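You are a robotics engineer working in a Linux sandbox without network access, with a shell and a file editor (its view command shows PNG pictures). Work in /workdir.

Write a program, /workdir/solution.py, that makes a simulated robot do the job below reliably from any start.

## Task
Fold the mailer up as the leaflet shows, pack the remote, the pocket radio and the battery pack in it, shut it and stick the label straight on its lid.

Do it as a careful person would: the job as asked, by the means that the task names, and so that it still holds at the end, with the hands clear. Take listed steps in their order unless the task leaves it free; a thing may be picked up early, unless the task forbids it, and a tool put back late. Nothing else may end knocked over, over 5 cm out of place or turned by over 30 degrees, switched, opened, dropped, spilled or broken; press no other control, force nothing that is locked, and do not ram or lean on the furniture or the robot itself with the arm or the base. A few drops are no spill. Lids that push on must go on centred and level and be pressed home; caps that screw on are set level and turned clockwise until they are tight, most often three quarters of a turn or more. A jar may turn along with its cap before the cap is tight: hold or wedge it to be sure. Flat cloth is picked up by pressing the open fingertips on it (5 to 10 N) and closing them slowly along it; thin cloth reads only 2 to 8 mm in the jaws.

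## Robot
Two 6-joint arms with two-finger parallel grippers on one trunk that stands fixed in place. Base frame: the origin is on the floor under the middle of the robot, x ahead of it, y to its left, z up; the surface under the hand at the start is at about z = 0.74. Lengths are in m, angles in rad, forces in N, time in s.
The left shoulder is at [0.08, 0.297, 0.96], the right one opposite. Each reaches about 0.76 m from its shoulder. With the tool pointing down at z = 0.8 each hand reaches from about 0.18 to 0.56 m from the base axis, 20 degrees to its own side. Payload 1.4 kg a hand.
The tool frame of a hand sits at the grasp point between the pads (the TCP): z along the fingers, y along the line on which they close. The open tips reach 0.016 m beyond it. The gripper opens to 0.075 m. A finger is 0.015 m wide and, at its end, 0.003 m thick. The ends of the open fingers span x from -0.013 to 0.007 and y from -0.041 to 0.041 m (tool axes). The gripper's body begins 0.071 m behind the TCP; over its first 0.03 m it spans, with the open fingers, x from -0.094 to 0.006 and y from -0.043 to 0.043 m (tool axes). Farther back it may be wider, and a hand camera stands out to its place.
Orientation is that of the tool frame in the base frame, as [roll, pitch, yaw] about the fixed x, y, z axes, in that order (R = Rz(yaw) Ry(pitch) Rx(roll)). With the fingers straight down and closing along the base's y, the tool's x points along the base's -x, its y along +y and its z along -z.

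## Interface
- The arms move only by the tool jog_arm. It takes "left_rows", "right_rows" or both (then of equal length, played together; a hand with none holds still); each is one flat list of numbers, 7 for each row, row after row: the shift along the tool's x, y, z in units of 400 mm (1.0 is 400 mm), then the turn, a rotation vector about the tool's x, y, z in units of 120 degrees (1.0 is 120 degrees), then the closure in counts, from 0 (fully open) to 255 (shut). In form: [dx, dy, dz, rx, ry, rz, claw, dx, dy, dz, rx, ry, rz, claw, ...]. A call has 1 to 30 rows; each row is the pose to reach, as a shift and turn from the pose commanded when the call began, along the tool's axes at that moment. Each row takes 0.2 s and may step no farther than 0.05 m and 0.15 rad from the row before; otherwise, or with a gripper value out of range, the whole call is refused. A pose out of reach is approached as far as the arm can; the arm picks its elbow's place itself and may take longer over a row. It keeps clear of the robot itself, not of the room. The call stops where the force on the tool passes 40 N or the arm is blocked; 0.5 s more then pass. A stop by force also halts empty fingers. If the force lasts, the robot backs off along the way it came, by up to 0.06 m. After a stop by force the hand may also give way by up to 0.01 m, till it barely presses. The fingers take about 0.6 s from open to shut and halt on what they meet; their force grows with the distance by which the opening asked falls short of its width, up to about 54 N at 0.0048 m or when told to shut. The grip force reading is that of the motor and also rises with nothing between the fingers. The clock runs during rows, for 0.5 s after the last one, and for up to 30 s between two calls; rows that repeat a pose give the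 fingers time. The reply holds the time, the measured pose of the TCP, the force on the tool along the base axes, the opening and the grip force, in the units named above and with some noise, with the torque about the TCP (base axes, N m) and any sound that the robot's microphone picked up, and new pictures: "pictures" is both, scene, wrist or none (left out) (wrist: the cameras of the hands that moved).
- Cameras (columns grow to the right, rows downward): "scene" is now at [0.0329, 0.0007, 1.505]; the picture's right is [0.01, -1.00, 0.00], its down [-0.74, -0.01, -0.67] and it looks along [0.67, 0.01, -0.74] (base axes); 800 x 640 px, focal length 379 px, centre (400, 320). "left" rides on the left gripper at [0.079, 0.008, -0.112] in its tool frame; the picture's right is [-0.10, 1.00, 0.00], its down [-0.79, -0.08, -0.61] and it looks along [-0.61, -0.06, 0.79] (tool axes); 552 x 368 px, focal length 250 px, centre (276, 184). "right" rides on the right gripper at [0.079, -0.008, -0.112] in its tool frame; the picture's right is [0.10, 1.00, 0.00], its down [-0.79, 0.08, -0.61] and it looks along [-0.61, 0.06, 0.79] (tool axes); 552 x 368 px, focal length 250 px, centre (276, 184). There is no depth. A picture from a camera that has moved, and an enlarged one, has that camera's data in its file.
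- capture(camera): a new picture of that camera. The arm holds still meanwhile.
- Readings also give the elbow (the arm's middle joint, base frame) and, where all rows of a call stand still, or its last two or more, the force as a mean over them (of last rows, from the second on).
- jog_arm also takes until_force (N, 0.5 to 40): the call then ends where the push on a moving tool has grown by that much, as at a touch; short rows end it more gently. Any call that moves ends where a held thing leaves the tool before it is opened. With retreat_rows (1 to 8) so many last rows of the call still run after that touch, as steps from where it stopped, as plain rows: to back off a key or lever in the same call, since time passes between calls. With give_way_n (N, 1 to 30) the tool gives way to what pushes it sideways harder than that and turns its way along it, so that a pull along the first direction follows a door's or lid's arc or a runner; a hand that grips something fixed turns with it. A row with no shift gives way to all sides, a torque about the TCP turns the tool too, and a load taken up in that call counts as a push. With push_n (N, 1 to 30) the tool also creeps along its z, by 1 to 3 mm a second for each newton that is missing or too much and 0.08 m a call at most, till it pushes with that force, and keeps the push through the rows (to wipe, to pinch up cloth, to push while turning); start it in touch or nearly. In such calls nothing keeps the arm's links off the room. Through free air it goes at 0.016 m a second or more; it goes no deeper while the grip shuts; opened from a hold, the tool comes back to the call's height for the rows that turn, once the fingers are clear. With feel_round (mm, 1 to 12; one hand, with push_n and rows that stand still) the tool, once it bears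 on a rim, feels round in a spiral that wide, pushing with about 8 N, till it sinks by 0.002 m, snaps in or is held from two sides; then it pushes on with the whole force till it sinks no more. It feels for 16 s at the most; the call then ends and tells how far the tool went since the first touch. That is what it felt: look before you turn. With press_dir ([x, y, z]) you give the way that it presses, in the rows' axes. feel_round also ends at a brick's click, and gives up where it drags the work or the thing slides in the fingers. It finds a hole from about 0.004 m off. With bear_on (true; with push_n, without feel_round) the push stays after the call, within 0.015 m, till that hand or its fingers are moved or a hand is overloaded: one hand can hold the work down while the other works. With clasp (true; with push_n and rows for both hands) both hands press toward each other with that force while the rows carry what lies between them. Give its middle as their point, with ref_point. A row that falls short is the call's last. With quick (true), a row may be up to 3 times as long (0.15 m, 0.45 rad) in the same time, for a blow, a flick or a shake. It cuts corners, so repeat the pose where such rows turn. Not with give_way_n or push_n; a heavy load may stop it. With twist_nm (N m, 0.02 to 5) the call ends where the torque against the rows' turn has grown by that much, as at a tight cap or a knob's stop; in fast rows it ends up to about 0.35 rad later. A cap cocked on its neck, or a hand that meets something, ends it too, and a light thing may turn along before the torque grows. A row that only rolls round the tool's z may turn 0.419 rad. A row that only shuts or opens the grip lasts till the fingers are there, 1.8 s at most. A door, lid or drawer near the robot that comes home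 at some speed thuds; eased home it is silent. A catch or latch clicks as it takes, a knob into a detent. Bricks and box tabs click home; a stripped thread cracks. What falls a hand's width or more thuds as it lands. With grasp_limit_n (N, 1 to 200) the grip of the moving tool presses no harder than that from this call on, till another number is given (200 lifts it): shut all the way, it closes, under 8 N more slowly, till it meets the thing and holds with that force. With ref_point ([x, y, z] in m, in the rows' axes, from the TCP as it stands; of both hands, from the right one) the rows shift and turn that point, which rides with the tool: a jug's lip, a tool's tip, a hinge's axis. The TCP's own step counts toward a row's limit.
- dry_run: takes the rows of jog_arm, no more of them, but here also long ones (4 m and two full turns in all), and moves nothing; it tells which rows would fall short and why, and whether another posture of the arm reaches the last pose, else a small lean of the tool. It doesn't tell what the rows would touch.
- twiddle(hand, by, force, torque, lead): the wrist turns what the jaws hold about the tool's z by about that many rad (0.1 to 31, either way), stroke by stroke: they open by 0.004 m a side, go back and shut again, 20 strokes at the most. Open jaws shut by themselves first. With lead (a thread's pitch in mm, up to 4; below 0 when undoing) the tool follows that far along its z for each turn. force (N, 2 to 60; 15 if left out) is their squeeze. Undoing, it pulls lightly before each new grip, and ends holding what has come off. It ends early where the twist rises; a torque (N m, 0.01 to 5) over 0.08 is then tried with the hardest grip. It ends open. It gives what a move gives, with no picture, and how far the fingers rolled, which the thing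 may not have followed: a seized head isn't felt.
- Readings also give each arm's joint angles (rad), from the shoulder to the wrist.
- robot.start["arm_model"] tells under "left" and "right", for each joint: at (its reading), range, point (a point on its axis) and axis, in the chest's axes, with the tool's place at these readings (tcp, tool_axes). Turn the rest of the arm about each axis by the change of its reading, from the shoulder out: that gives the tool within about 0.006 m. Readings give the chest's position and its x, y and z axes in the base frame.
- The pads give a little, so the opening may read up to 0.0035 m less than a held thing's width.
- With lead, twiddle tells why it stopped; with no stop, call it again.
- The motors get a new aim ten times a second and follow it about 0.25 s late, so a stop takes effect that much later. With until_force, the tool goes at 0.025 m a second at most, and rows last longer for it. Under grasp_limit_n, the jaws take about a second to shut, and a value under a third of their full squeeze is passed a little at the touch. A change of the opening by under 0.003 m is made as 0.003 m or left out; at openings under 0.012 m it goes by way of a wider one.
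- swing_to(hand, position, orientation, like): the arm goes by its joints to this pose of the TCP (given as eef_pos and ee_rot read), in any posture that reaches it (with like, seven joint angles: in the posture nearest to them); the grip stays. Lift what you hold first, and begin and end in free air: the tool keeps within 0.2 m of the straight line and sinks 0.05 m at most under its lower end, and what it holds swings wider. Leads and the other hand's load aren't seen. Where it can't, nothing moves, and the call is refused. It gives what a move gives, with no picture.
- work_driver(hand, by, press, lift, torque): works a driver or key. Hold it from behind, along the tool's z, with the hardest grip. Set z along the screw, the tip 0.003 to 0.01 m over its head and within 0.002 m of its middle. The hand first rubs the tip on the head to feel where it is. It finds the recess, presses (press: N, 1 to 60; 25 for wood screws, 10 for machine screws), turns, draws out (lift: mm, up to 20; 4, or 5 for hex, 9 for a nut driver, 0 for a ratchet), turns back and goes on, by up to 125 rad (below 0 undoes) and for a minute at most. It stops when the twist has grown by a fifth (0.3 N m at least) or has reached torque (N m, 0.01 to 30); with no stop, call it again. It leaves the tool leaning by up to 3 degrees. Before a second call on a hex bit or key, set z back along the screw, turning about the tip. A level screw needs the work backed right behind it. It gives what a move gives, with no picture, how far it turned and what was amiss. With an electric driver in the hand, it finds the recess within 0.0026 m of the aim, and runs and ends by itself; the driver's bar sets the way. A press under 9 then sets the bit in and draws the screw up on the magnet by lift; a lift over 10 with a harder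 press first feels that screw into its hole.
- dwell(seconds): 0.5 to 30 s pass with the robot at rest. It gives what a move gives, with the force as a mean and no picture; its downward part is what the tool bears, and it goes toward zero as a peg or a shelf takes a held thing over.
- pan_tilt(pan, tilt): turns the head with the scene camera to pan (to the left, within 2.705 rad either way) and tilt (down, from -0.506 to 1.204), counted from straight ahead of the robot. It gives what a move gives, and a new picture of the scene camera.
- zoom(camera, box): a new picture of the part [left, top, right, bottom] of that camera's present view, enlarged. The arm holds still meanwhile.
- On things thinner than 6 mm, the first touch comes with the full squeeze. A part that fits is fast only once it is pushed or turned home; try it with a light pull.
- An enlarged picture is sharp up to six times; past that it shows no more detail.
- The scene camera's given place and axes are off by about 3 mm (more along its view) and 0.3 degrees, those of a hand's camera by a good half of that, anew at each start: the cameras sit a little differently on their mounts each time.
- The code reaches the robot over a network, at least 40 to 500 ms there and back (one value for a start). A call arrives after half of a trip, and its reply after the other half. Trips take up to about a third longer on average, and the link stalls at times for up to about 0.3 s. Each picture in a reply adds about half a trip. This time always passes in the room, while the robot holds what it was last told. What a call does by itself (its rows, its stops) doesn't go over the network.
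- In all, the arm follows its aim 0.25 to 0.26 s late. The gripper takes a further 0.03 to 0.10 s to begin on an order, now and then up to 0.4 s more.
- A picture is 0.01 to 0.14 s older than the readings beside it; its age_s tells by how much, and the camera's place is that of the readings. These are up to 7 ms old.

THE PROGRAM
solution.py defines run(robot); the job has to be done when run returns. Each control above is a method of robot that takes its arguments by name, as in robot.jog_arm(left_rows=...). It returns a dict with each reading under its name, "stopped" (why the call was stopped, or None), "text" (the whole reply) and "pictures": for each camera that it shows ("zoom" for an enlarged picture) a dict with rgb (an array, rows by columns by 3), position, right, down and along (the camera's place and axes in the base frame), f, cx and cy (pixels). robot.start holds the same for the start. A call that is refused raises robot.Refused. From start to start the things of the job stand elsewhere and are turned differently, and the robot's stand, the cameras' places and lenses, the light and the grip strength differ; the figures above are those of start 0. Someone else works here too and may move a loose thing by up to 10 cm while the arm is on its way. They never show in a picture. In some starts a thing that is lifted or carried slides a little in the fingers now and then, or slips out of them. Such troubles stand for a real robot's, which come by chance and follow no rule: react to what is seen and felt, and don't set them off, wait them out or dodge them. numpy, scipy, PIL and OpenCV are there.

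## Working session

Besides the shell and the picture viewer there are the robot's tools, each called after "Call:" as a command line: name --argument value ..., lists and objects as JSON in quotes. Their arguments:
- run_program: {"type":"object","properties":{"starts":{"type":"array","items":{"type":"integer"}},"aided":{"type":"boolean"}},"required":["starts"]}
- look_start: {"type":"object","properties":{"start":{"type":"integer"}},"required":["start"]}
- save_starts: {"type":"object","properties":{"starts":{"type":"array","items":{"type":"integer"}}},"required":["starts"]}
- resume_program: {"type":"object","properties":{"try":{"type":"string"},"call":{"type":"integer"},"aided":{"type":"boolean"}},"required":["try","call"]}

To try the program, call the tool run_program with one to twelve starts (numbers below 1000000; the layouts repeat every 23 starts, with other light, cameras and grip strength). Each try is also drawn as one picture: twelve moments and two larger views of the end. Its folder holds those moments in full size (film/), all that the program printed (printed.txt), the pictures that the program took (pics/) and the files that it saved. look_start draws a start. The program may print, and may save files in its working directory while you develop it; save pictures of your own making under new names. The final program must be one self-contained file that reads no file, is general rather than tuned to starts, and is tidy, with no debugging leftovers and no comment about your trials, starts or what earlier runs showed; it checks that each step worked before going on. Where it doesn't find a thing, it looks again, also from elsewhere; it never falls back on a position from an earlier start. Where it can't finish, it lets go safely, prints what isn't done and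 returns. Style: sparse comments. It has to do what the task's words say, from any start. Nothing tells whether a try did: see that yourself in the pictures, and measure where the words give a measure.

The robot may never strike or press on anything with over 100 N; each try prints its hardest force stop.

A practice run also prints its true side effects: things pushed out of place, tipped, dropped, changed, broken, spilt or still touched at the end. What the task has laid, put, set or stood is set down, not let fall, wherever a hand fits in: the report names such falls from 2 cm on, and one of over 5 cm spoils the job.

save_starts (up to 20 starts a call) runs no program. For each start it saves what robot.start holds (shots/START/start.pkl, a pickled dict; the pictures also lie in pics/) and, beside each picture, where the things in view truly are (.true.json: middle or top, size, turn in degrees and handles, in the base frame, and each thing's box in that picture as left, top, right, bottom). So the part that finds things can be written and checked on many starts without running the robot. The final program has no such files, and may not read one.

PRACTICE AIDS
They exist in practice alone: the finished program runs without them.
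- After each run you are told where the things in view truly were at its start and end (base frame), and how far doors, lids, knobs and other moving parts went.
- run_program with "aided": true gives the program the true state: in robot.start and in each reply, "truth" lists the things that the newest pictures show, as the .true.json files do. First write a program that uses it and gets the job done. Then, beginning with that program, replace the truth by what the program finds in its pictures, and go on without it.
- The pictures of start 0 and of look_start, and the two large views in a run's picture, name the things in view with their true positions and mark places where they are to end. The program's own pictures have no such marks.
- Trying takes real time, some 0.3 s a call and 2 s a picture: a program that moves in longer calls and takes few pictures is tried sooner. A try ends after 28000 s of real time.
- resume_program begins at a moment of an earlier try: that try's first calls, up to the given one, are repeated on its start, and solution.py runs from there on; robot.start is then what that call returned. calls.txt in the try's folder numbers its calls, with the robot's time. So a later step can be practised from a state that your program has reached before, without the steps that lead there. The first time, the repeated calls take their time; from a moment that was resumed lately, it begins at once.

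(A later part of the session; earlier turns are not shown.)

```bash
cd /workdir && cat src/e_survey.py src/f_plan.py src/x_dev.py
```

```text
# ---------------------------------------------------------------- getting ready
def rest_pose(arm):
    return tool_at(vec(0.2, arm.side * (0.47 if arm.side > 0 else 0.42), 0.98), -UP, vec(-1, -0.8 * arm.side, 0))


def corners(B, angles):
    F = panel_frames(B, angles)
    return np.vstack([apply(F[n], np.c_[p[3], np.zeros(len(p[3]))]) for n, p in PANELS.items()])


def azimuth_from(arm, point):
    d = point - arm.chain.point[0]
    return np.degrees(np.arctan2(d[1], d[0]))


class Job:
    def __init__(self, robot):
        self.bot = Robot(robot)
        self.left, self.right = self.bot.arms
        self.B, self.angles, self.things = None, {}, {}

    def at(self, x, y, z):
        """A point given in mm in the mailer's frame."""
        return apply(self.B, vec(x, y, z) / 1000)

    def way(self, *d):
        """A vector given along the mailer's axes."""
        return self.B[:3, :3] @ vec(*d)

    def on(self, panel, x, y, z, **angles):
        """Where a point of the flat blank is now, or at the given angles; in mm in the mailer's frame."""
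        return apply(panel_frames(np.eye(4), {**self.angles, **angles})[panel], vec(x, y, z) / 1000) * 1000

    def normal(self, panel, **angles):
        return panel_frames(self.B, {**self.angles, **angles})[panel][:3, 2]

    def half_width(self, s):
        return 105 if self.angles.get('outer' + 'LR'[s > 0], 0) > 30 else 238

    def tool(self, tip, azimuth, tilt, roll=0.0):
        """Tool pose in the mailer's frame; at roll 0 the camera trails under the hand, at 90 it is on its left."""
        T = tool_at(vec(*tip) / 1000, heading(azimuth, tilt), heading(azimuth, tilt - 90))
        return self.B @ T @ pose(rot([0, 0, rad(roll)]))

    def tip_of(self, arm):
        return apply(inv(self.B), arm.tip) * 1000

    def park(self, *arms):
        self.bot.travel({a: rest_pose(a) for a in arms or self.bot.arms})

    def survey(self):
        """Find the blank, and level the head camera on it."""
        bot = self.bot
        self.park()
        for target in (vec(0.44, 0, TABLE), vec(0.44, 0.25, TABLE), vec(0.44, -0.25, TABLE)):
            view = bot.turn_head(target)
            B = find_blank(view, robot_mask(view, bot.arms))
            if B is None:
                continue
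            view = bot.overview(corners(B, {}))
            mask = robot_mask(view, bot.arms, 15)
            T, _, share = camera_from_blank(view, B, mask, (40, 25, 15, 8, 4, 3), (0.1, 0.1))
            if share > 0.6:
                seen = view.T @ inv(T) @ B
                self.B = flat_pose(*view.on_plane(view.project(seen[:3, 3]), TABLE)[:2], yaw_of(seen))
                bot.head_fix = self.B @ inv(seen)
                print('blank', self.B[:3, 3], np.degrees(yaw_of(self.B)), 'fix', seen[:3, 3] - self.B[:3, 3], np.degrees(rotvec(bot.head_fix[:3, :3])), share)
                return
        raise Trouble('the flat mailer was not found')

    def sight(self, arm, view, reaches, doubt):
        T, cov, share = camera_from_blank(view, self.B, robot_mask(view, self.bot.arms, 8), reaches, doubt)
        if share > 0.75:
            cov = cov + np.diag([0.002 ** 2] * 3 + [0.0005 ** 2] * 3)
            return arm.q, T, np.linalg.cholesky(np.linalg.inv(cov)).T

    def learn_arm(self, arm):
        """Look at the blank from several postures and fit the arm's errors."""
        bot, views = self.bot, []
        middle = apply(self.B, [0, 0.05, 0]) * 0.5 + vec(0.4, 0, TABLE) * 0.5
        for dx, dy, z, tilt, swing, roll in ((-0.04, 0.10, 0.95, 0, 0, 0), (0.02, 0.02, 0.90, 15, 15, 50), (0.03, -0.06, 0.87, 30, 0, 85),
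                                             (-0.08, -0.04, 0.85, 10, -25, 30), (-0.09, 0.08, 0.86, 10, -30, -40),
                                             (0.0, 0.05, 0.85, 25, 10, -85), (0.06, 0.11, 0.88, 20, -20, -45), (-0.02, 0.0, 0.92, 12, 20, 0)):
            tip = vec(middle[0] + dx, middle[1] + arm.side * dy, z)
            azimuth = azimuth_from(arm, tip)
            reach = np.linalg.norm((tip - arm.chain.point[0])[:2])
            out = heading(azimuth, 90)
            along = rot(out * rad(swing * arm.side)) @ heading(azimuth, max(tilt, 250 * (reach - 0.44)))
            T = tool_at(tip, along, -out) @ pose(rot([0, 0, rad(roll * arm.side)]))
            T = arm.true(arm.joints_for(T, arm.chain.at, 0.08)[0])
            view = bot.hand_view(arm, bot.travel({arm: (T, OPEN)}, pictures='wrist'))
            views.append(view)
            sight = self.sight(arm, view, (36, 28, 20, 12, 8, 5, 3) if len(arm.sights) < 2 else (12, 8, 5, 3), (0.2, 0.03))
            if sight:
                arm.sights.append(sight)
                arm.calibrate()
        arm.fingertips = find_fingertips(arm, views)
        misfit = arm.calibrate()
        print(arm.hand, len(arm.sights), len(arm.fingertips), 'rms', misfit.std(), 'base', arm.error[:6] * 1e3, np.degrees(arm.error[6:]), 'cam', (inv(arm.mount) @ arm.camera)[:3, 3] * 1e3)
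        if len(arm.sights) < 4:
            raise Trouble(f'the {arm.hand} hand camera did not see the mailer')

    def get_ready(self):
        self.survey()
        for arm in self.bot.arms:
            self.learn_arm(arm)
            self.park(arm)


# ---------------------------------------------------------------- finding room for the hands
def other(job, arm):
    return job.right if arm is job.left else job.left


def blocks(job, angles=None, skip=()):
    return FIXED + list(job.things.values()) + panel_blocks(job.B, {**job.angles, **(angles or {})}, skip)


def choose(job, arm, stroke, ranges, states=None, gap=0.0, avoid=None, name='', skip=()):
    """The arguments of `stroke`, out of all in `ranges`, whose poses are in reach and have most room.

    The first value of each range is the one liked best. `states` gives the panels' angles at each pose."""
    index = np.array(list(np.ndindex(*map(len, ranges))))
    options = [[r[i] for r, i in zip(ranges, row)] for row in index]
    q, miss = arm.joints_for(np.array([stroke(*o) for o in options]), arm.chain.at)
    slack = arm.slack(q).min(1)
    ok = np.flatnonzero((miss.max(1) < 0.001) & (slack > 0.03))
    if not len(ok):
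        raise Trouble(f'the {arm.hand} arm cannot reach {name}')
    balls = arm.balls(q[ok], gap)
    room = np.min([(gap_to_blocks(balls[:, k], blocks(job, state, skip)) - ROOM).min(1)
                   for k, state in enumerate(states or [None] * q.shape[1])], 0)
    if avoid is not None:
        room = np.minimum(room, [gap_to_balls(b, avoid).min() - 0.012 for b in balls])
    score = np.minimum(room, 0) * 3 + np.minimum(room, 0.012) + 0.02 * np.minimum(slack[ok], 0.3) - 0.0007 * index[ok].sum(1)
    best = score.argmax()
    explain(job, name, arm, options[ok[best]], room[best], slack[ok[best]], balls[best], states, skip, avoid)
    return options[ok[best]], balls[best]


def go(job, arm, T, claw=None, **options):
    """Take a hand to a pose by a way that is clear of everything."""
    goal, miss = arm.joints_for(T, arm.chain.at)
    job.bot.note_miss(arm, miss, -1)
    claw = arm.claw if claw is None else claw
    near, beside = blocks(job), other(job, arm)
    beside = beside.balls(beside.q, beside.gap)
    gaps = [gap_for(arm.claw), gap_for(claw)]

    def clearance(balls):
        return np.minimum(gap_to_blocks(balls, near), gap_to_balls(balls, beside))
    ends = np.array([arm.aim_q, goal])
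    at_ends = [arm.balls(q, g) for q, g in zip(ends, gaps)]
    at_ends = [(b[:, :3], clearance(b)) for b in at_ends]

    def judge(vias):
        route = np.concatenate([np.broadcast_to(ends[0], (len(vias), 1, 6)), vias, np.broadcast_to(goal, (len(vias), 1, 6))], 1)
        Q = np.concatenate([np.linspace(route[:, k], route[:, k + 1], n, axis=1)[:, 1:] for k, n in enumerate((8, 17, 8))], 1)
        lack = 0
        for part, gap in [(slice(0, 16), gaps[0]), (slice(7, None), gaps[1])] if gaps[0] != gaps[1] else [(slice(None), gaps[0])]:
            balls = arm.balls(Q[:, part], gap)
            P = balls[..., :3]
            wanted = np.minimum(0.022, np.minimum(*[c - 0.002 + 0.15 * np.linalg.norm(P - p, axis=-1) for p, c in at_ends]))
            stride = np.linalg.norm(np.gradient(P, axis=1), axis=-1)
            lack = np.maximum(lack, (wanted + np.maximum(stride / 2 - 0.012, 0) - clearance(balls)).max((1, 2)))
        return lack, abs(np.diff(route, axis=1)).max(2).sum(1)
    raised = [arm.joints_for(np.array([shifted(arm.true(q), h * UP) for q in ends]), ends, 0.1)[0] for h in (0.03, 0.06, 0.1, 0.16)]
    vias = np.array([np.linspace(*ends, 6)[[1, 4]]] + raised + [[a[0], b[1]] for a in raised for b in raised])
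    dice = np.random.default_rng(0)
    for spread in (0.3, 0.2, 0.3, 0.12, 0.2, 0.08, 0.05, 0):
        lack, length = judge(vias)
        order = np.argsort(lack + 0.002 * length)
        if lack[order[0]] < 0.002 or not spread:
            break
        best = vias[order[:4]]
        vias = np.concatenate([best, np.repeat(best, 20, 0) + dice.normal(0, spread, (80, 2, 6)) * [0.6, 0.6, 0.8, 1, 1, 1]])
        vias = np.clip(vias, arm.chain.range[:, 0] + 0.05, arm.chain.range[:, 1] - 0.05)
    if lack[order[0]] > 0.003:
        print('  go', arm.hand, 'lack %.0f' % (lack[order[0]] * 1e3), 'ends', [round(c.min() * 1e3) for _, c in at_ends])
    if lack[order[0]] > 0.02:
        raise Trouble(f'the {arm.hand} hand found no clear way')
    a, b = vias[order[0]]
    return job.bot.glide({arm: [(a, arm.claw), ((a + b) / 2, claw), (b, claw), (goal, claw)]}, **options)


def go_both(job, goals):
    """Take the hands to their (pose, claw), the one first whose goal is free."""
    def room(arm):
        T, claw = goals[arm]
        beside = other(job, arm)
        return gap_to_balls(arm.balls(arm.joints_for(T, arm.chain.at)[0], gap_for(claw)), beside.balls(beside.q, beside.gap)).min()
    order = sorted(goals, key=room, reverse=True)
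    if room(order[0]) < 0.01:
        go(job, other(job, order[0]), rest_pose(other(job, order[0])))
    for arm in order:
        go(job, arm, *goals[arm])


import pickle as _pickle
from PIL import Image as _Image
def save(name, obj):
    _pickle.dump(obj, open(name + '.pkl', 'wb'))
def savepic(name, pic):
    _Image.fromarray(pic['rgb'] if isinstance(pic, dict) else pic).save(name + '.png')
np.set_printoptions(precision=4, suppress=True, linewidth=160)
import base64 as _b64, zlib as _zlib
def checkpoint(job, name):
    bot = job.bot
    def plain(o):
        return {k: v for k, v in o.__dict__.items() if k not in ('robot', 'bot', 'left', 'right', 'arms', 'chain', 'reply', 'head', 'arm', 'view')}
    save('ck_' + name, dict(job=plain(job), bot=plain(bot), arms=[plain(a) for a in bot.arms], chains=[a.chain.__dict__ for a in bot.arms],
                            head={k: v for k, v in bot.head.__dict__.items() if k not in ('rgb', 'tints')}, calls=bot.calls))
    print('CHECKPOINT', name, 'call', bot.calls, 'clock', bot.reply.get('clock'))
def restore(robot):
    d = _pickle.loads(_zlib.decompress(_b64.b64decode(STATE)))
    def make(cls, dd):
        o = cls.__new__(cls); o.__dict__.update(dd); return o
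    job = make(Job, d['job']); bot = job.bot = make(Robot, d['bot']); bot.robot = robot
    bot.arms = tuple(make(Arm, a) for a in d['arms']); bot.left, bot.right = job.left, job.right = bot.arms
    for a, c in zip(bot.arms, d['chains']): a.chain = make(Chain, c)
    bot.head = make(View, d['head']); bot.reply = robot.start
    return job
def truth(reply):
    return {t['name'].replace('mailer ', ''): t for t in reply.get('truth', [])}
def tell(job, reply=None):
    T = truth(reply or job.bot.reply)
    m = T.get('mailer')
    print('   TRUE', m and (m['centre'], m['yaw'], m['tilt']), {n: t['now'] for n, t in T.items() if t.get('now')})
_shots = []
def snap(job, name, size=0.2):
    v = job.bot.overview(apply(job.B, [[x, y, z] for x in (-size, size) for y in (-0.12, 0.15) for z in (0, 0.15)]), 0.0)
    print('SNAP', len(_shots), name); tell(job)
    im = v.rgb.copy(); cv2.putText(im, f'{len(_shots)} {name}', (8, 28), 0, 0.9, (255, 255, 0), 2)
    _shots.append(cv2.resize(im, (500, 400), interpolation=cv2.INTER_AREA))
    S = _shots + [0 * _shots[0]] * (-len(_shots) % 3)
    savepic('sheet', np.vstack([np.hstack(S[i:i + 3]) for i in range(0, len(S), 3)]))
    save(f'snap{len(_shots) - 1}', dict(view={k: x for k, x in v.__dict__.items() if k != 'tints'}, truth=job.bot.reply.get('truth'), B=job.B,
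         arms=[dict(q=a.q, gap=a.gap) for a in job.bot.arms]))
    return v
def st(job, tag=''):
    r = job.bot.reply
    print(tag, *[f"{a.hand[0]} tip {job.tip_of(a).round(1)} aim {(apply(inv(job.B) @ a.aim, [0, 0, TIP]) * 1e3).round(1)} F {a.force} gap {a.gap}" for a in job.bot.arms], r['stopped'] or '',
          [l for l in r['text'].split('\n') if 'sound' in l or 'heard' in l or 'click' in l] or '')
def wsnap(job, arm, name, box=None):
    if box: v = job.bot.call('zoom', camera=arm.hand, box=box)['pictures']['zoom']['rgb']
    else: v = job.bot.hand_view(arm).rgb
    print('SNAP', len(_shots), name); tell(job)
    im = np.zeros((400, 500, 3), np.uint8); im[:333] = cv2.resize(v, (500, 333), interpolation=cv2.INTER_AREA)
    cv2.putText(im, f'{len(_shots)} {name}', (8, 370), 0, 0.9, (255, 255, 0), 2)
    _shots.append(im)
    S = _shots + [0 * _shots[0]] * (-len(_shots) % 3)
    savepic('sheet', np.vstack([np.hstack(S[i:i + 3]) for i in range(0, len(S), 3)]))
def s1(job, a, tag=''):
    r = job.bot.reply; T = truth(r); m = T.get('mailer')
    print(tag, a.hand[0], job.tip_of(a).round(1), 'aim', (apply(inv(job.B) @ a.aim, [0, 0, TIP]) * 1e3).round(1), 'F', a.force, m and (m['centre'], m['yaw'], m['tilt']), {n: t['now'] for n, t in T.items() if t.get('now')})
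def true_B(reply):
    T = truth(reply); m = T.get('mailer')
    if not m: return None
    yaw = rad(m['yaw'])
    return flat_pose(m['centre'][0], m['centre'][1], yaw)
def follow(job):
    """move job.B by what the truth has moved since the first call"""
    now = true_B(job.bot.reply)
    if now is None: return
    if not hasattr(job, 'B_link'): job.B_link = job.B @ inv(now)
    job.B = job.B_link @ now
def finger_pose(job, T, gap, toward):
    """shift T so that the pad on the `toward` (box frame) side has its tip where the shut tip was"""
    s = np.sign(T[:3, 1] @ (job.B[:3, :3] @ vec(*toward)))
    return shifted(T, -s * gap / 2 * T[:3, 1])
_log = []
_call = Robot.call
def _logged(self, name, **args):
    r = _call(self, name, **args)
    if 'left_eef_pos' in r:
        _log.append(dict(n=self.calls, name=name, clock=r.get('clock'), truth=r.get('truth'), stopped=r['stopped'], text=r['text'][-200:],
                         **{a.hand: dict(q=a.q, order=a.order, aim_q=a.aim_q, lead=a.lead, F=a.force, M=r.get(a.hand + '_ft_torque'), gap=a.gap, grip=r[a.hand + '_gripper_force']) for a in self.arms}))
        save('log', _log)
    return r
Robot.call = _logged
def angles_of(reply):
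    short = lambda n: ''.join(w[0] for w in n.split()[:-1]) + '_' + n.split()[-1] if ' ' in n else n
    return {short(n): t['now'] for n, t in truth(reply).items() if abs(t.get('now', 0)) > 0.15}
def say(job, a, tag, point=(0, 0, TIP)):
    r = job.bot.reply; m = truth(r).get('mailer'); at = lambda T: (apply(inv(job.B) @ T, point) * 1e3).round(1)
    print(job.bot.calls, tag, a.hand[0], at(a.now), 'aim', at(a.aim), 'F', (a.force @ job.B[:3, :3]).round(1), m and (*m['centre'][:2], m['yaw'], m['tilt']), angles_of(r), r['stopped'] or '')
def look(job, name, p=(0, 50, 60), s=0.2):
    c = vec(*p) / 1000
    v = job.bot.overview(apply(job.B, [c + s * vec(a, b, 0) for a in (-1, 1) for b in (-1, 1)]), 0.0)
    im = v.rgb.copy(); cv2.putText(im, f'{len(_shots)} {name}', (8, 28), 0, 0.9, (255, 255, 0), 2)
    save(f'snap{len(_shots)}', dict(view={k: x for k, x in v.__dict__.items() if k != 'tints'}, truth=job.bot.reply.get('truth'), B=job.B,
         arms=[dict(q=a.q, gap=a.gap) for a in job.bot.arms]))
    _shots.append(cv2.resize(im, (450, 360), interpolation=cv2.INTER_AREA))
    S = _shots + [0 * _shots[0]] * (-len(_shots) % 3)
    savepic('sheet', np.vstack([np.hstack(S[i:i + 3]) for i in range(0, len(S), 3)]))
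    print(job.bot.calls, 'LOOK', len(_shots) - 1, name, angles_of(job.bot.reply))
def closeup(job, arm, name, point, half=46):
    uv = View(dict(rgb=np.zeros((368, 552, 3)), f=250, cx=276, cy=184, right=[1, 0, 0], down=[0, 1, 0], along=[0, 0, 1], position=[0, 0, 0])).project(vec(*point), arm.camera)
    box = [int(uv[0] - half), int(uv[1] - half * 2 / 3), int(uv[0] + half), int(uv[1] + half * 2 / 3)]
    v = job.bot.call('zoom', camera=arm.hand, box=box)['pictures']['zoom']['rgb']
    im = np.zeros((360, 450, 3), np.uint8); im[:300] = np.clip(cv2.resize(v, (450, 300), interpolation=cv2.INTER_AREA) * 1.5, 0, 255)
    cv2.putText(im, f'{len(_shots)} {name}', (8, 340), 0, 0.8, (255, 255, 0), 2); _shots.append(im)
    S = _shots + [0 * _shots[0]] * (-len(_shots) % 3)
    savepic('sheet', np.vstack([np.hstack(S[i:i + 3]) for i in range(0, len(S), 3)]))
NAMES={'front wall':'front','back wall':'back','lid':'lid','tuck flap':'flap'}
for _s,_S in (('left','L'),('right','R')):
    for _a,_b in (('front ear','fear'),('back ear','bear'),('lid wing','wing'),('outer wall','outer'),('wall top','top'),('inner wall','inner')): NAMES[_s+' '+_a]=_b+_S
def angles_of(reply):
    return {NAMES[n]:round(t['now']) for n,t in truth(reply).items() if n in NAMES and abs(t.get('now',0))>1.5}
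def setup(robot):
    global job,bot,L,R,W
    job=restore(robot)
    bot,L,R=job.bot,job.left,job.right
    W=job.way
    if not getattr(job,'things',None):
        job.things={n:(pose(rot([0,0,rad(a)]),c),vec(*s)/2) for n,c,s,a in (('feeder',(0.622,-0.303,0.777),(0.12,0.118,0.075),-107),
           ('remote',(0.586,0.256,0.748),(0.135,0.04,0.016),99),('radio',(0.322,0.414,0.749),(0.092,0.054,0.018),83),('battery',(0.488,0.218,0.748),(0.048,0.046,0.016),-44))}
    sync()
def sync(**fake):
    follow(job)
    job.angles.update(fake)
    for n,t in truth(bot.reply).items():
        if n in NAMES and 'now' in t: job.angles[NAMES[n]]=t['now']
def _look(job,**expected):
    job.angles.update(expected)
    look(job,' '.join(expected),(0,40,60),0.22); sync()
if not hasattr(Job,'look'): Job.look=_look
def explain(job,name,arm,option,room,slack,balls,states,skip,avoid):
    names=['table','stand','far','right']+list(job.things)+[n for n in PANELS if n not in skip for _ in range(1+n.startswith('wing'))]
    worst=[]
    for k,state in enumerate(states or [None]*len(balls)):
        for n,b in zip(names,blocks(job,state,skip)):
            g=gap_to_blocks(balls[k],[b])-ROOM; worst.append((g.min(),n,k,g.argmin()))
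    if avoid is not None:
        g=gap_to_balls(balls,avoid)-0.012; k,i=np.unravel_index(g.argmin(),g.shape); worst.append((g.min(),'arm',k,i))
    seen={}
    for g,n,k,i in sorted(worst):
        if g<0.004 and n not in seen: seen[n]='%s:%.0f@%d/%s'%(n,g*1e3,k,'arm%d'%i if i<10 else 'body%d'%(i-10) if i<10+len(BODY_BALLS) else 'fin%d'%((i-10-len(BODY_BALLS))%len(FINGER_BALLS)))
    print('  choose',name,arm.hand,option,'room %.0f slack %.2f'%(room*1e3,slack),*list(seen.values())[:4])
```

```bash
cd /workdir && cat src/g_fold.py
```

```text
# ---------------------------------------------------------------- holding the mailer
def sin(degrees):
    return np.sin(rad(degrees))


def cos(degrees):
    return np.cos(rad(degrees))


def side_of(job, arm):
    """The sign of the mailer's x on this arm's side, and the letter of the panels there."""
    return (-1, 'L') if arm is job.left else (1, 'R')


def inward(job, arm, tip, azimuth, tilt, roll=0.0):
    """A pose written for the right hand; the left hand gets its mirror image."""
    if arm is job.left:
        return job.tool((-tip[0], tip[1], tip[2]), 180 - azimuth, tilt, -roll)
    return job.tool(tip, azimuth, tilt, roll)


def by_finger(job, T, gap, toward):
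    """Shift a pose so that the open finger on the given side is where the shut tips were."""
    return shifted(T, -np.sign(T[:3, 1] @ job.way(*toward)) * gap / 2 * T[:3, 1])


def hold_down(job, arm, xs, ys, azimuths, avoid, states, claw=SHUT, tilts=(35, 20, 45, 10), rolls=(0, 180, -30, 30, -60, 60, -90, 90), first=None):
    """Press the card on the table, clear of the other hand's stroke; that hand goes to `first` meanwhile."""
    def stroke(x, y, *turn):
        return [inward(job, arm, (x, y, 5), *turn)] * len(states)
    option, _ = choose(job, arm, stroke, (xs, ys, azimuths, tilts, rolls), states, gap_for(claw), avoid, 'a place to hold the mailer')
    arm.held = stroke(*option)[0]
    go_both(job, {arm: (shifted(arm.held, 0.025 * UP), claw), **({other(job, arm): first} if first else {})})
    job.bot.move({arm: [shifted(arm.held, 0.007 * UP), arm.pressing(arm.held, -2 * UP), arm.pressing(arm.held, -17 * UP)]}, speed=0.1)
    say(job, arm, 'hold')


def let_go(job, arm, lift=0.025):
    job.bot.move({arm: [arm.held, shifted(arm.held, lift * UP)]})


def clamp_pose(job, arm, out, z):
    return inward(job, arm, (20, -64 - out, z), 180, 30)


def clamp(job, arm):
    """Take the front wall by its faces, stand it upright and press it on the table."""
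    out = 33 * cos(job.angles['front'])
    go(job, arm, clamp_pose(job, arm, out, 85), OPEN)
    job.bot.move({arm: [clamp_pose(job, arm, out, 14), (clamp_pose(job, arm, out, 11), claw_for(0.045))]})
    job.bot.move({arm: (clamp_pose(job, arm, 0, 10), SHUT)}, speed=0.02, rest=6, grasp_limit_n=35)
    say(job, arm, f'clamped {arm.gap}')
    if not 0.0005 < arm.gap < 0.007:
        raise Trouble('the front wall is not in the fingers')
    arm.held = clamp_pose(job, arm, 0, 6)
    job.bot.move({arm: arm.pressing(arm.held, -15 * UP)}, speed=0.1)
    job.angles['front'] = 89


def unclamp(job, arm):
    job.bot.move({arm: clamp_pose(job, arm, 0, 11)})
    job.bot.grip({arm: OPEN}, grasp_limit_n=200)
    job.bot.move({arm: [clamp_pose(job, arm, 8, 20), clamp_pose(job, arm, 8, 85)]})


# ---------------------------------------------------------------- folding
def front_edge(angle):
    return vec(-64 - 65.3 * cos(angle), 65.3 * sin(angle))


def by_corner(job, T, gap, corner, lean):
    """Lean a pose sideways, and shift it so that the corner of its nearer finger is at the given place."""
    R = rot(job.way(0, rad(lean), 0)) @ T[:3, :3]
    return pose(R, job.at(*corner) - R @ vec(0.0065, -np.sign(R[:, 1] @ job.way(0, 1, 0)) * gap / 2, TIP))


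def front_pad(job, arm, angle, tilt, x, lean):
    """One open finger lies against the front wall's edge, its tip reaching under the wall."""
    s, slope = side_of(job, arm)[0], min(tilt, 90 - angle)
    y, z = front_edge(angle) + 14 * vec(sin(slope), -cos(slope))
    return by_corner(job, inward(job, arm, (0, 0, 0), 90, tilt, -90), 0.075, (s * x, y, max(z, 5)), s * lean)


def front_push(job, arm, angle, *option):
    """The aim that drives the wall on; while the edge rides on the pad it is also pushed toward its crease."""
    along, across = np.interp(angle, (10, 25, 60, 140), (1, 7, 7, 5)), np.interp(angle, (10, 18, 35, 55), (2, 5, 5, 0))
    force = job.way(0, along * sin(angle) + across * cos(angle), along * cos(angle) - across * sin(angle))
    return arm.pressing(front_pad(job, arm, angle, *option), force, job.at(side_of(job, arm)[0] * option[1], *front_edge(angle)))


def crease_front(job):
    """One finger presses the base while the other draws the front wall's edge up."""
    bot, arm = job.bot, job.right

    def pinch(x, y, z, tilt):
        return by_corner(job, job.tool((0, 0, 0), 90, tilt, -90), arm.gap, (x, y, z), 22)

    def near_pad():
        return apply(inv(job.B) @ arm.now, [0.0065, -np.sign(arm.now[:3, 1] @ job.way(0, 1, 0)) * arm.gap / 2, TIP]) * 1000

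    def follow_pad():
        job.B = shifted(job.B, job.way(0, near_pad()[1] - edge, 0) / 1000)

    def turned(angle):
        return hinge(job.at(0, -64, 1.5), job.way(-1, 0, 0), rad(angle - first)) @ pinch(x, edge, height, 3)

    def lifted(angle):
        return arm.pressing(turned(angle), job.way(0, 1, -20), job.at(x, -60, 3))
    first, height = 0, 0
    edge = front_edge(job.angles.get('front', 0))[0]
    go(job, job.left, rest_pose(job.left))
    go(job, arm, pinch(30, -137, 35, 8), OPEN)
    bot.move({arm: pinch(30, -137, 6, 8)})
    bot.settle({arm: pinch(30, -137, 6, 8)}, 0.002, 1)
    bot.move({arm: arm.pressing(pinch(30, -137, 0, 8), -1.5 * UP, job.at(30, -137, 0))}, speed=0.04, rest=1)
    say(job, arm, f'down {near_pad()}')
    for ahead in (3, 8, 13, 18):
        bot.move({arm: arm.pressing(pinch(38 + ahead, edge + ahead, 0, 8), job.way(1.5, 1.5, -1.5), job.at(41, edge, 0))}, speed=0.04)
        say(job, arm, f'touch {near_pad()}')
        if near_pad()[1] > edge + 1.5:
            break
    follow_pad()
    x = near_pad()[0]
    bot.move({arm: [arm.pressing(pinch(x, edge, 0, 3), job.way(0, 0.5, -4)), lifted(0)]}, speed=0.08)
    say(job, arm, f'pressed {near_pad()}')
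    bot.move({arm: (lifted(0), claw_for(0.065))}, grasp_limit_n=28, rest=2)
    say(job, arm, f'squeezed {arm.gap} {near_pad()}')
    follow_pad()
    last = next(a for a in range(48, 0, -2) if arm.slack(arm.joints_for(turned(a), arm.q, -0.3)[0]) > 0.12)
    for part in (((7, 0.062), (14, 0.059), (21, 0.057)), ((28, 0.057), (35, 0.057)), (((35 + last) / 2, 0.057), (last, 0.057))):
        bot.move({arm: [(lifted(a), claw_for(g)) for a, g in part]}, speed=0.07)
        say(job, arm, f'lifted {arm.gap} {bot.reply["right_gripper_force"]} {near_pad()}')
        if bot.reply['stopped'] or arm.gap < 0.058:
            break
    bot.wait(4)
    say(job, arm, f'waited {arm.gap}')
    bot.move({arm: (shifted(arm.now, 0.002 * UP), claw_for(0.057))})
    bot.grip({arm: OPEN}, grasp_limit_n=200)
    bot.move({arm: [shifted(arm.aim, job.way(0, -0.012, 0.015)), pinch(x, -150, 70, 0)]})
    job.look(front=26)


def behind_back(x, angle, r, out=0):
    """A point on the outer face of the back wall and lid, r from the crease."""
    return x, 64 + r * cos(angle) + out * sin(angle), r * sin(angle) - out * cos(angle)


def raise_back(job):
    """The right hand rocks the blank on its front crease; the left gets under the lid's wing and lifts."""
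    bot, left, right = job.bot, job.left, job.right

    def pad(angle, azimuth, twist, x=-120):
        return by_finger(job, job.tool(behind_back(x, angle, 150), azimuth, 60 + min(angle, 30) / 4, twist * angle - 90), 0.075, (0, 0, -1))
    arc = (2, 15, 35, 60, 80, 95)
    option, swept = choose(job, left, lambda *o: [pad(a, *o) for a in arc], ((25, 30, 20, 35), (0.4, 0.3, 0.5, 0.2, 0)),
                           [{'back': a + 9} for a in arc], 0.075, name='the lid')
    right.held = job.tool((30, -110, 5), 90, 0, -90)
    go_both(job, {left: (shifted(pad(2, *option, -175), 0.02 * UP), OPEN), right: (shifted(right.held, 0.05 * UP), SHUT)})
    bot.move({right: [shifted(right.held, 0.007 * UP), right.pressing(right.held, -6 * UP)]}, speed=0.1)
    say(job, right, 'seesaw')
    bot.move({left: [pad(2, *option, -175), pad(2, *option)]})
    let_go(job, right, 0.06)
    say(job, left, 'under'); sync()
    hold_down(job, right, (0, 20, 40), (25, 18), (160, 140, 180, 120), swept, [{'back': a + 5} for a in arc])
    bot.move({left: [left.pressing(pad(a, *option), job.way(1, 0, 0) + 3 * job.normal('back', back=a)) for a in (15, 30, 45, 60, 75, 85, 95)]}, speed=0.1)
    say(job, left, 'lifted')
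    bot.wait(3)
    bot.move({left: [pad(a, *option) for a in (75, 60, 45, 35)] + [pad(32, *option, -185)]})
    let_go(job, right)
    job.look(back=48)


def overfold_back(job):
    """Push the back wall far over, and give the crease time to set."""
    bot, left, right = job.bot, job.left, job.right
    start = job.angles['back'] - 12

    def tip(angle, turn, x, roll):
        def at(*values):
            return np.interp(angle, (start + 8, 90, 130, 150), values)
        return job.tool(behind_back(at(-120, x, x, x), angle, at(140, 115, 55, 50), 3), at(22, -20, -25, -25) + turn, at(58, 48, 40, 30), at(-90, roll, roll, roll))

    def press(angle, force, slide):
        return left.pressing(tip(angle, *option), force * job.normal('back', back=angle) - slide * job.way(0, cos(angle), sin(angle)))

    def reached():
        _, y, z = job.tip_of(left) - vec(0, 64, 1.5)
        return np.degrees(np.arctan2(z, y) + np.arcsin(4 / np.hypot(y, z)))
    arc = np.r_[np.linspace(start, 90, 4), 110, 130, 142, 155]
    option, swept = choose(job, left, lambda *o: [tip(a, *o) for a in arc], ((0, 8, -8, 16), (-20, -40, 0), (-90, -60, -30, 0, -120)),
                           [{'back': a + 14 * (a < 75)} for a in arc], name='the lid')
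    hold_down(job, right, (205, 195), (10, -10), (180, 165, 195, 150), swept, [{'back': a} for a in arc], OPEN, rolls=(0, 180),
              first=(shifted(tip(start, *option), job.way(-0.05, 0, 0)), SHUT))
    bot.move({left: [tip(a, *option) for a in arc[:4]] + [press(a, f, 0.8 * f) for a, f in ((100, 2), (115, 4), (130, 6), (138, 7))]})
    say(job, left, f'138 {reached()}')
    force = 9
    for _ in range(7):
        force += np.clip(0.4 * (154 - reached()), -3, 3)
        bot.move({left: press(155, force, 1.5)}, speed=0.05, rest=6)
        say(job, left, f'pressed {force} {reached()}')
    bot.move({left: [tip(a, *option) for a in (150, 138, 125, 112, 100, 90, 78, 66)]})
    let_go(job, right)
    job.look(back=92)


def raise_front(job, arm):
    """One open finger gets under the creased front wall and pushes it over."""
    bot, holder = job.bot, other(job, arm)
    for last, ys, gap in ((86, (-8, 0), 0.075), (140, (25, 32), 0.045)):
        arc = np.linspace(job.angles['front'] - 6, last, 6)
        states = [{'front': a + 3} for a in arc]
        option, swept = choose(job, arm, lambda *o: [front_pad(job, arm, a, *o) for a in arc], ((20, 15, 10, 25), (35, 20, 50), (20, 12)), states, 0.075, name='the front wall')
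        hold_down(job, holder, (30, 50, 70), ys, (180,), swept, states, claw_for(gap), (35, 28, 42, 20), (0, 180),
                  first=(shifted(front_pad(job, arm, arc[0], *option), job.way(0, -0.015, 0.003)), OPEN))
        bot.move({arm: front_pad(job, arm, arc[0], *option), holder: holder.pressing(holder.held, job.way(0, -3, -17))})
        bot.move({arm: [front_push(job, arm, a, *option) for a in np.linspace(arc[0], last, 11)[1:]]}, speed=0.1)
        say(job, arm, f'front {last}')
        bot.wait(4)
        bot.move({arm: [front_pad(job, arm, a, *option) for a in np.linspace(last - 10, 0.55 * last - 18, 5)]})
        let_go(job, holder)
        job.look(front=0.55 * last)


def fold_ear(job, arm, kind):
    s, letter = side_of(job, arm)
    ear, t = kind + letter, -1 if kind == 'fear' else 1

    def tip(angle, first, last, tilt, roll):
        point = job.on(ear, s * 145, t * 90, -4, **{ear: angle}) * [s, 1, 1]
        return inward(job, arm, point, 180 + t * np.interp(angle, (0, 150), (first, last)), tilt, roll)
    first = min(job.angles.get(ear, 0), 0) - 25
    arc, holder = (first, 0, 30, 60, 90, 120, 145), other(job, arm)
    option, _ = choose(job, arm, lambda *o: [tip(a, *o) for a in arc], ((40, 25, 10, -5), (-20, -35, 0, -50), (45, 35, 55, 63), (90, 45, 0, 135, 180)),
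                       [{ear: max(a, first + 25)} for a in arc], 0, holder.balls(holder.q, 0), 'an ear')
    go(job, arm, tip(first, *option), SHUT)
    job.bot.move({arm: [arm.pressing(tip(a, *option), (3.5 - a / 100) * job.normal(ear, **{ear: a})) for a in np.linspace(first + 30, 148 + 4 * t, 10)]}, speed=0.12)
    say(job, arm, ear)
    job.bot.wait(5)
    job.bot.move({arm: [tip(a, *option) for a in (135, 120, 100, 80, 60, 45)]})
    job.look(**{ear: 80})


def lean_back(job, arm, panel, angle, force):
    """Push the lid away from the robot, out of the hands' way; `panel` is the one whose crease gives."""
    holder, first = other(job, arm), job.angles.get(panel, 0) + 7

    def tip(a, azimuth, tilt, roll):
        return inward(job, arm, job.on('lid', 70, 225, 6, **{panel: a}), azimuth, tilt, roll)
    arc = np.linspace(first, angle, 4)
    option, _ = choose(job, arm, lambda *o: [tip(a, *o) for a in arc], ((115, 100, 130), (55, 45, 65), (90, 0, -90, 45)),
                       [{panel: a - 3} for a in arc], 0, holder.balls(holder.q, 0), 'the lid')
    go(job, arm, tip(first, *option), SHUT)
    job.bot.move({arm: [arm.pressing(tip(a, *option), -force * job.normal('lid', **{panel: a})) for a in arc[1:]]}, speed=0.1, rest=int(3 * force))
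    say(job, arm, 'leant')
    job.bot.move({arm: [tip(a, *option) for a in arc[-2::-1]]})
    job.look(**{panel: (angle + first) / 2})


def stand_back(job, arm):
    """Folding the ears lets the back wall sag; push it upright again."""
    holder = other(job, arm)

    def tip(angle, azimuth, tilt, roll, x):
        return inward(job, arm, behind_back(x, angle, 150, 3), azimuth, tilt, roll)
    first = job.angles['back'] - 10
    option, _ = choose(job, arm, lambda *o: [tip(first, *o[:3], 170), tip(first, *o), tip(97, *o)], ((180, 195, 165), (50, 40, 60), (90, 45, 0), (75,)),
                       [{}, {}, {'back': 92}], 0, holder.balls(holder.q, 0), 'the lid')
    go(job, arm, tip(first, *option[:3], 170), SHUT)
    job.bot.move({arm: [tip(first, *option), tip(101, *option)]}, speed=0.1)
    say(job, arm, 'back upright')
    job.bot.move({arm: [tip(first, *option), tip(first, *option[:3], 170)]}, speed=0.1)
    job.look(back=82)


def side_pose(job, arm, tip, tilt, gap, y, lean):
    """The hand leans toward the robot, clear of the lid; `tip` is the inner fingertip."""
    T = inward(job, arm, (tip[0], y, tip[2]), 180, tilt, 90)
    T = hinge(apply(T, [0, 0, TIP]), job.way(1, 0, 0), rad(lean)) @ T
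    return by_finger(job, T, gap, (-side_of(job, arm)[0], 0, 0))


def on_side(job, outer, rolled, r):
    """A point on the outer face of the side, r beyond the top of the outer wall."""
    return job.on('innerR' if r > 0 else 'outerR', 168 + r, 0, -3, outerR=outer, topR=min(rolled, 90), innerR=max(rolled - 90, 0))


def side_push(job, arm, outer, rolled, r, tilt, gap, force, place):
    """A row in which the inner fingertip pushes on the side; from the level position on it pushes straight down."""
    slope = outer + (min(rolled, 180 - outer) if r > 0 else 0)
    push = force * job.way(-side_of(job, arm)[0] * sin(slope), 0, cos(slope))
    return arm.pressing(side_pose(job, arm, on_side(job, outer, rolled, r), tilt, gap, *place), push), claw_for(gap)


def side_place(job, arm, steps, state):
    letter, holder = side_of(job, arm)[1], other(job, arm)
    return choose(job, arm, lambda *place: [side_pose(job, arm, tip, tilt, gap, *place) for tip, tilt, gap in steps], ((-15, -25, -35), (12, 20, 28)),
                  [state] * len(steps), max(s[2] for s in steps), holder.balls(holder.q, 0), 'the side', [n + letter for n in ('outer', 'top', 'inner', 'fear', 'bear')])[0]


def crease_side(job, arm):
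    """The clamp tips the box so that a finger gets under the side; the finger lifts the outer wall and folds its top over."""
    bot, holder = job.bot, other(job, arm)
    s, letter = side_of(job, arm)
    lift = [(a, 0, -18, 58 - a / 4, 0, 6) for a in (17, 25, 37, 45, 62, 70, 82, 90)]
    fold = [(90, 5, 15, 35, 0, 5), (90, 10, 38, 32, 0, 5), (90, 35, 38, 25, 0, 5), (90, 60, 38, 20, 0, 5), (80, 85, 38, 20, 0, 5), (74, 98, 38, 20, 0, 5)]
    place = side_place(job, arm, [((245, 0, 10), 58, 0)] + [(on_side(job, *p[:3]), *p[3:5]) for p in lift[::7] + fold[1::2]], {})

    def under(x, z):
        return side_pose(job, arm, (x, 0, z), 58, 0, *place)
    go(job, arm, under(260, 16), SHUT)
    bot.move({holder: [holder.held, hinge(job.at(-s * job.half_width(-s), 0, 0), job.way(0, -s, 0), np.arctan(58 / (238 + job.half_width(-s)))) @ holder.held]})
    say(job, holder, 'tilted')
    bot.move({arm: [under(245, 10), under(210, 10)]}, speed=0.08)
    bot.move({holder: [holder.held, holder.pressing(holder.held, -15 * UP)]}, speed=0.1)
    bot.move({arm: [arm.pressing(under(x, 10), job.way(-3 * s, 0, 3)) for x in (185, 165, 148)] + [side_push(job, arm, *p, place) for p in lift]}, speed=0.09)
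    say(job, arm, 'outer up')
    for p in fold:
        bot.move({arm: side_push(job, arm, *p, place)}, speed=0.06)
        say(job, arm, f'fold {p}')
    bot.wait(4)
    say(job, arm, 'held')
    bot.move({arm: [side_pose(job, arm, on_side(job, outer, rolled, 42), 35, 0, *place) for outer, rolled in ((60, 100), (54, 80), (48, 60), (42, 50))]})
    job.look(**{'outer' + letter: 50, 'top' + letter: 60, 'inner' + letter: 10})


def latch_side(job, arm):
    """The open fingers straddle the side, roll the inner wall down and squeeze its tabs into the slots."""
    bot = job.bot
    s, letter = side_of(job, arm)
    outer, rolled = job.angles['outer' + letter], job.angles['top' + letter] + job.angles['inner' + letter]
    level = max(rolled, 90)
    steps = [(outer - 8, rolled - 12, 42, 45, 0.06, 0), (outer + 5, rolled, 42, 42, 0.06, 2), (72, (rolled + level) / 2, 42, 30, 0.06, 3), (88, level, 42, 12, 0.056, 4),
             (90, level + 8, 40, 0, 0.054, 6), (90, 118, 42, 0, 0.052, 8), (90, 135, 42, 0, 0.042, 10)]
    place = side_place(job, arm, [(on_side(job, *p[:3]), *p[3:5]) for p in steps[::2]], {'back': 90})
    go(job, arm, *side_push(job, arm, *steps[0], place))
    for p in steps[1:]:
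        bot.move({arm: side_push(job, arm, *p, place)}, speed=0.06)
        say(job, arm, f'roll {p}')
    checkpoint(job, 'straddle' + letter)
    holder = other(job, arm)

    def squeeze(gap, z, force):
        T = side_pose(job, arm, (104.7 - 1000 * gap, 0, z), 0, gap, *place)
        bot.move({arm: (arm.pressing(T, -force * UP), claw_for(gap)), holder: holder.pressing(holder.held, -8 * UP)}, speed=0.04, rest=2)
        say(job, arm, f'gap {gap} {arm.gap} {bot.reply[arm.hand + "_gripper_force"]}')
    bot.heard = []
    for gap in (0.033, 0.026, 0.019):
        squeeze(gap, 20, 4)
    for last in (0.0105, 0.01, 0.0095, 0.009):
        for gap, z, force in ((0.014, 20, 2), (last, 16, 5), (last, 5, 8)):
            squeeze(gap, z, force)
        bot.wait(1)
        if bot.heard:
            break
    bot.move({arm: (side_pose(job, arm, (87, 0, 12), 0, 0.026, *place), claw_for(0.026))}, speed=0.05)
    bot.move({arm: side_pose(job, arm, (87, 0, 95), 0, 0.026, *place)})
    job.look(**{'outer' + letter: 90, 'top' + letter: 85, 'inner' + letter: 95, 'back': 90})


def side_grip(job, arm, avoid=None, states=None):
    """Where to hold a finished side: the place along it, and the hand's lean."""
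    return choose(job, arm, lambda *o: [side_pose(job, arm, (100, 0, 20), 0, 0, *o)] * len(states or [0]), ((-15, -30, 0), (30, 40, 50, 20)), states, 0.01, avoid,
                  'a side wall', [n + side_of(job, arm)[1] for n in ('outer', 'top', 'inner', 'fear', 'bear')])[0]


def hold_side(job, arm, grip):
    """Take a finished side between the fingers and press it on the table."""
    arm.held, arm.clear = (side_pose(job, arm, (100, 0, z), 0, 0, *grip) for z in (20, 88))
    go(job, arm, arm.clear, claw_for(0.04))
    job.bot.move({arm: arm.held})
    job.bot.grip({arm: SHUT}, grasp_limit_n=200)
    say(job, arm, f'side held {arm.gap}')


def carry(job, arm, goal):
    """The holding hand takes the box to a new place and presses it down there."""
    step = goal @ inv(job.B)
    way = [shifted(T, 0.006 * UP) for T in (arm.held, step @ arm.held)] if max(np.divide(apart(job.B, goal), (0.005, 0.03))) > 1 else []
    arm.held, job.B = step @ arm.held, goal
    job.bot.move({arm: way + [arm.held]}, speed=0.12)
    job.bot.move({arm: arm.pressing(arm.held, -14 * UP)}, speed=0.1)
    say(job, arm, 'carried'); sync()


def leave_side(job, arm):
    job.bot.move({arm: arm.held})
    job.bot.grip({arm: claw_for(0.035)})
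    job.bot.move({arm: arm.clear})


def by_faces(job, panel, state, point, direction, flip, back=0):
    """The pose that holds a panel at `point`, the fingers lying in its plane along `direction` (degrees, flat blank)."""
    along = vec(cos(direction), sin(direction), 0)
    T = tool_at(vec(*point, 1.5) / 1000 - back * along, along, flip * np.cross(UP, along))
    return panel_frames(job.B, {**job.angles, **state})[panel] @ T
```

```bash
cd /workdir && cat tmp/fk.sh && cat tmp/pr.sh && cat build.py && cat tmp/fake.py
```

```text
#!/bin/bash
# build, dry-run with the gap checks disabled, build again
python3 build.py "$@" >/dev/null; sed -i -E "s/if not 0\.[0-9]+ < arm\.gap < [0-9.]+:/if False:/" solution.py
python3 tmp/fake.py 2>&1 | grep -E "<<<|FAKE|Error|Trouble|choose|sim time|go |, line"|cut -c1-150; python3 build.py "$@"
#!/bin/bash
# print a run's log without the settled panels
cut -c1-420 runs/$1*/printed.txt | grep -v "^  ! .*held thing" | sed -E "s/'(front|back|[fb]ear[LR]|outer[LR])': (89|90|91),? ?//g; ${2:+s/'(top|inner)[LR]': [0-9]+,? ?//g;} s/'//g; s/; the commanded pose.*//" | cut -c1-230
import sys,glob,pickle,base64,zlib
parts=[open(f).read() for f in sorted(glob.glob('src/[a-w]_*.py'))]
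if len(sys.argv)>1:
    parts.append(open('src/x_dev.py').read())
    if len(sys.argv)>2:
        raw=open(sys.argv[2],'rb').read(); print('resume at call',pickle.loads(raw)['calls'])
        parts.append('STATE = %r\n'%base64.b64encode(zlib.compress(raw)))
    parts.append(open(sys.argv[1]).read())
s=''.join(parts); compile(s,'solution.py','exec'); open('solution.py','w').write(s)
"""kinematic dry run of solution.py:  python3 tmp/fake.py"""
import sys,os,pickle,numpy as np
src=open('/workdir/solution.py').read()
os.makedirs('/tmp/fake',exist_ok=True); os.chdir('/tmp/fake')
G={}; exec(src,G); globals().update({k:v for k,v in G.items() if not k.startswith('__')})
class Refused(Exception): pass
class Fake:
    Refused=Refused
    def __init__(s):
        s.start={}; j=restore(s); s.job=j
        s.order={a.hand:a.order.copy() for a in j.bot.arms}; s.q={a.hand:a.q.copy() for a in j.bot.arms}; s.claw={a.hand:a.claw for a in j.bot.arms}
        s.arms={a.hand:a for a in j.bot.arms}; s.t=0; s.n=j.bot.calls; s.log=[]; s.start=s.reply(0)
    def reply(s,dt,pics=()):
        s.t+=dt+0.3; r=dict(clock=s.t,stopped=None,text='',pictures={})
        for h in HANDS:
            T=s.arms[h].chain.frames(s.q[h])[0]
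            r[h+'_eef_pos']=T[:3,3].tolist(); r[h+'_ee_rot']=Rotation.from_matrix(T[:3,:3]).as_euler('xyz').tolist()
            r[h+'_joint angles']=np.insert(s.q[h],2,0).tolist(); r[h+'_finger_gap']=round(0.075*(1-s.claw[h]/255),4); r[h+'_wrist_force']=[0,0,0]; r[h+'_gripper_force']=0
        for k in ('scene','zoom','left','right'):
            r['pictures'][k]=dict(rgb=np.zeros((640,800,3),np.uint8),f=379,cx=400,cy=320,position=[0.03,0,1.5],right=[0,-1,0],down=[-.74,0,-.67],along=[.67,0,-.74])
        return r
    def check(s):
        out=[]
        for h in HANDS:
            a=s.arms[h]; T=a.true(s.q[h]); z=min(apply(T,x)[:,2].min() for x in hand_hulls(0.075*(1-s.claw[h]/255))[1:2]+hand_hulls(0.075*(1-s.claw[h]/255))[3:])
            r=a.chain.range; out+=[(z-TABLE)*1e3,np.minimum(s.q[h]-r[:,0],r[:,1]-s.q[h]).min()]
        A,B=(s.arms[h].balls(s.q[h],0.075*(1-s.claw[h]/255)) for h in HANDS); out+=[1e3*gap_to_balls(A,B).min(),1e3*min(gap_to_blocks(A,FIXED[1:]).min(),gap_to_blocks(B,FIXED[1:]).min())]
        s.log.append((s.n,dict(s.q),dict(s.claw)))
        return out
    def jog_arm(s,**k):
        s.n+=1; rows={h:np.reshape(k[h+'_rows'],(-1,7)) for h in HANDS if h+'_rows' in k}; n=len(next(iter(rows.values()))); assert n<=30
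        O=dict(s.order); C=[]
        for i in range(n):
            for h,r in rows.items():
                T=O[h]@pose(rot(r[i,3:6]*rad(120)),r[i,:3]*0.4); d,a=apart(T,s.order[h])
                if d>0.05 or a>0.15: print('   FAKE refused step',h,i,d,a)
                s.order[h]=T; s.q[h],m=s.arms[h].chain.solve(T,s.q[h]); s.claw[h]=r[i,6]
                if m>0.002: print('   FAKE miss',h,i,m)
            C.append(s.check())
        c=np.min(C,0); bad=min(c[0],c[2])<-75 or min(c[1],c[3])<0.02 or c[4:].min()<2
        if bad or '-v' in sys.argv: print('   call',s.n,'rows',n,'zbody L %.0f R %.0f  jmargin L %.2f R %.2f'%(c[0],c[2],c[1],c[3]),'clear',c[4:].round(0),'<<<<<<' if bad else '')
        return s.reply(0.2*n+0.5)
    def swing_to(s,hand,position,orientation,like):
        s.n+=1; s.order[hand]=pose(Rotation.from_euler('xyz',orientation).as_matrix(),position); q0=s.q[hand]; q1=np.array(like)[Chain.JOINTS]; C=[]
        for t in np.linspace(0,1,12): s.q[hand]=q0+(q1-q0)*t; C.append(s.check())
        print('   call',s.n,'swing',np.min(C,0).round(2)); return s.reply(2)
    def __getattr__(s,name):
        if name.startswith('_'): raise AttributeError
        def f(**k): s.n+=1; return s.reply(k.get('seconds',0))
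        return f
f=Fake()
try: G['run'](f)
finally: print('sim time',f.t); pickle.dump(f.log,open('log.pkl','wb'))
```

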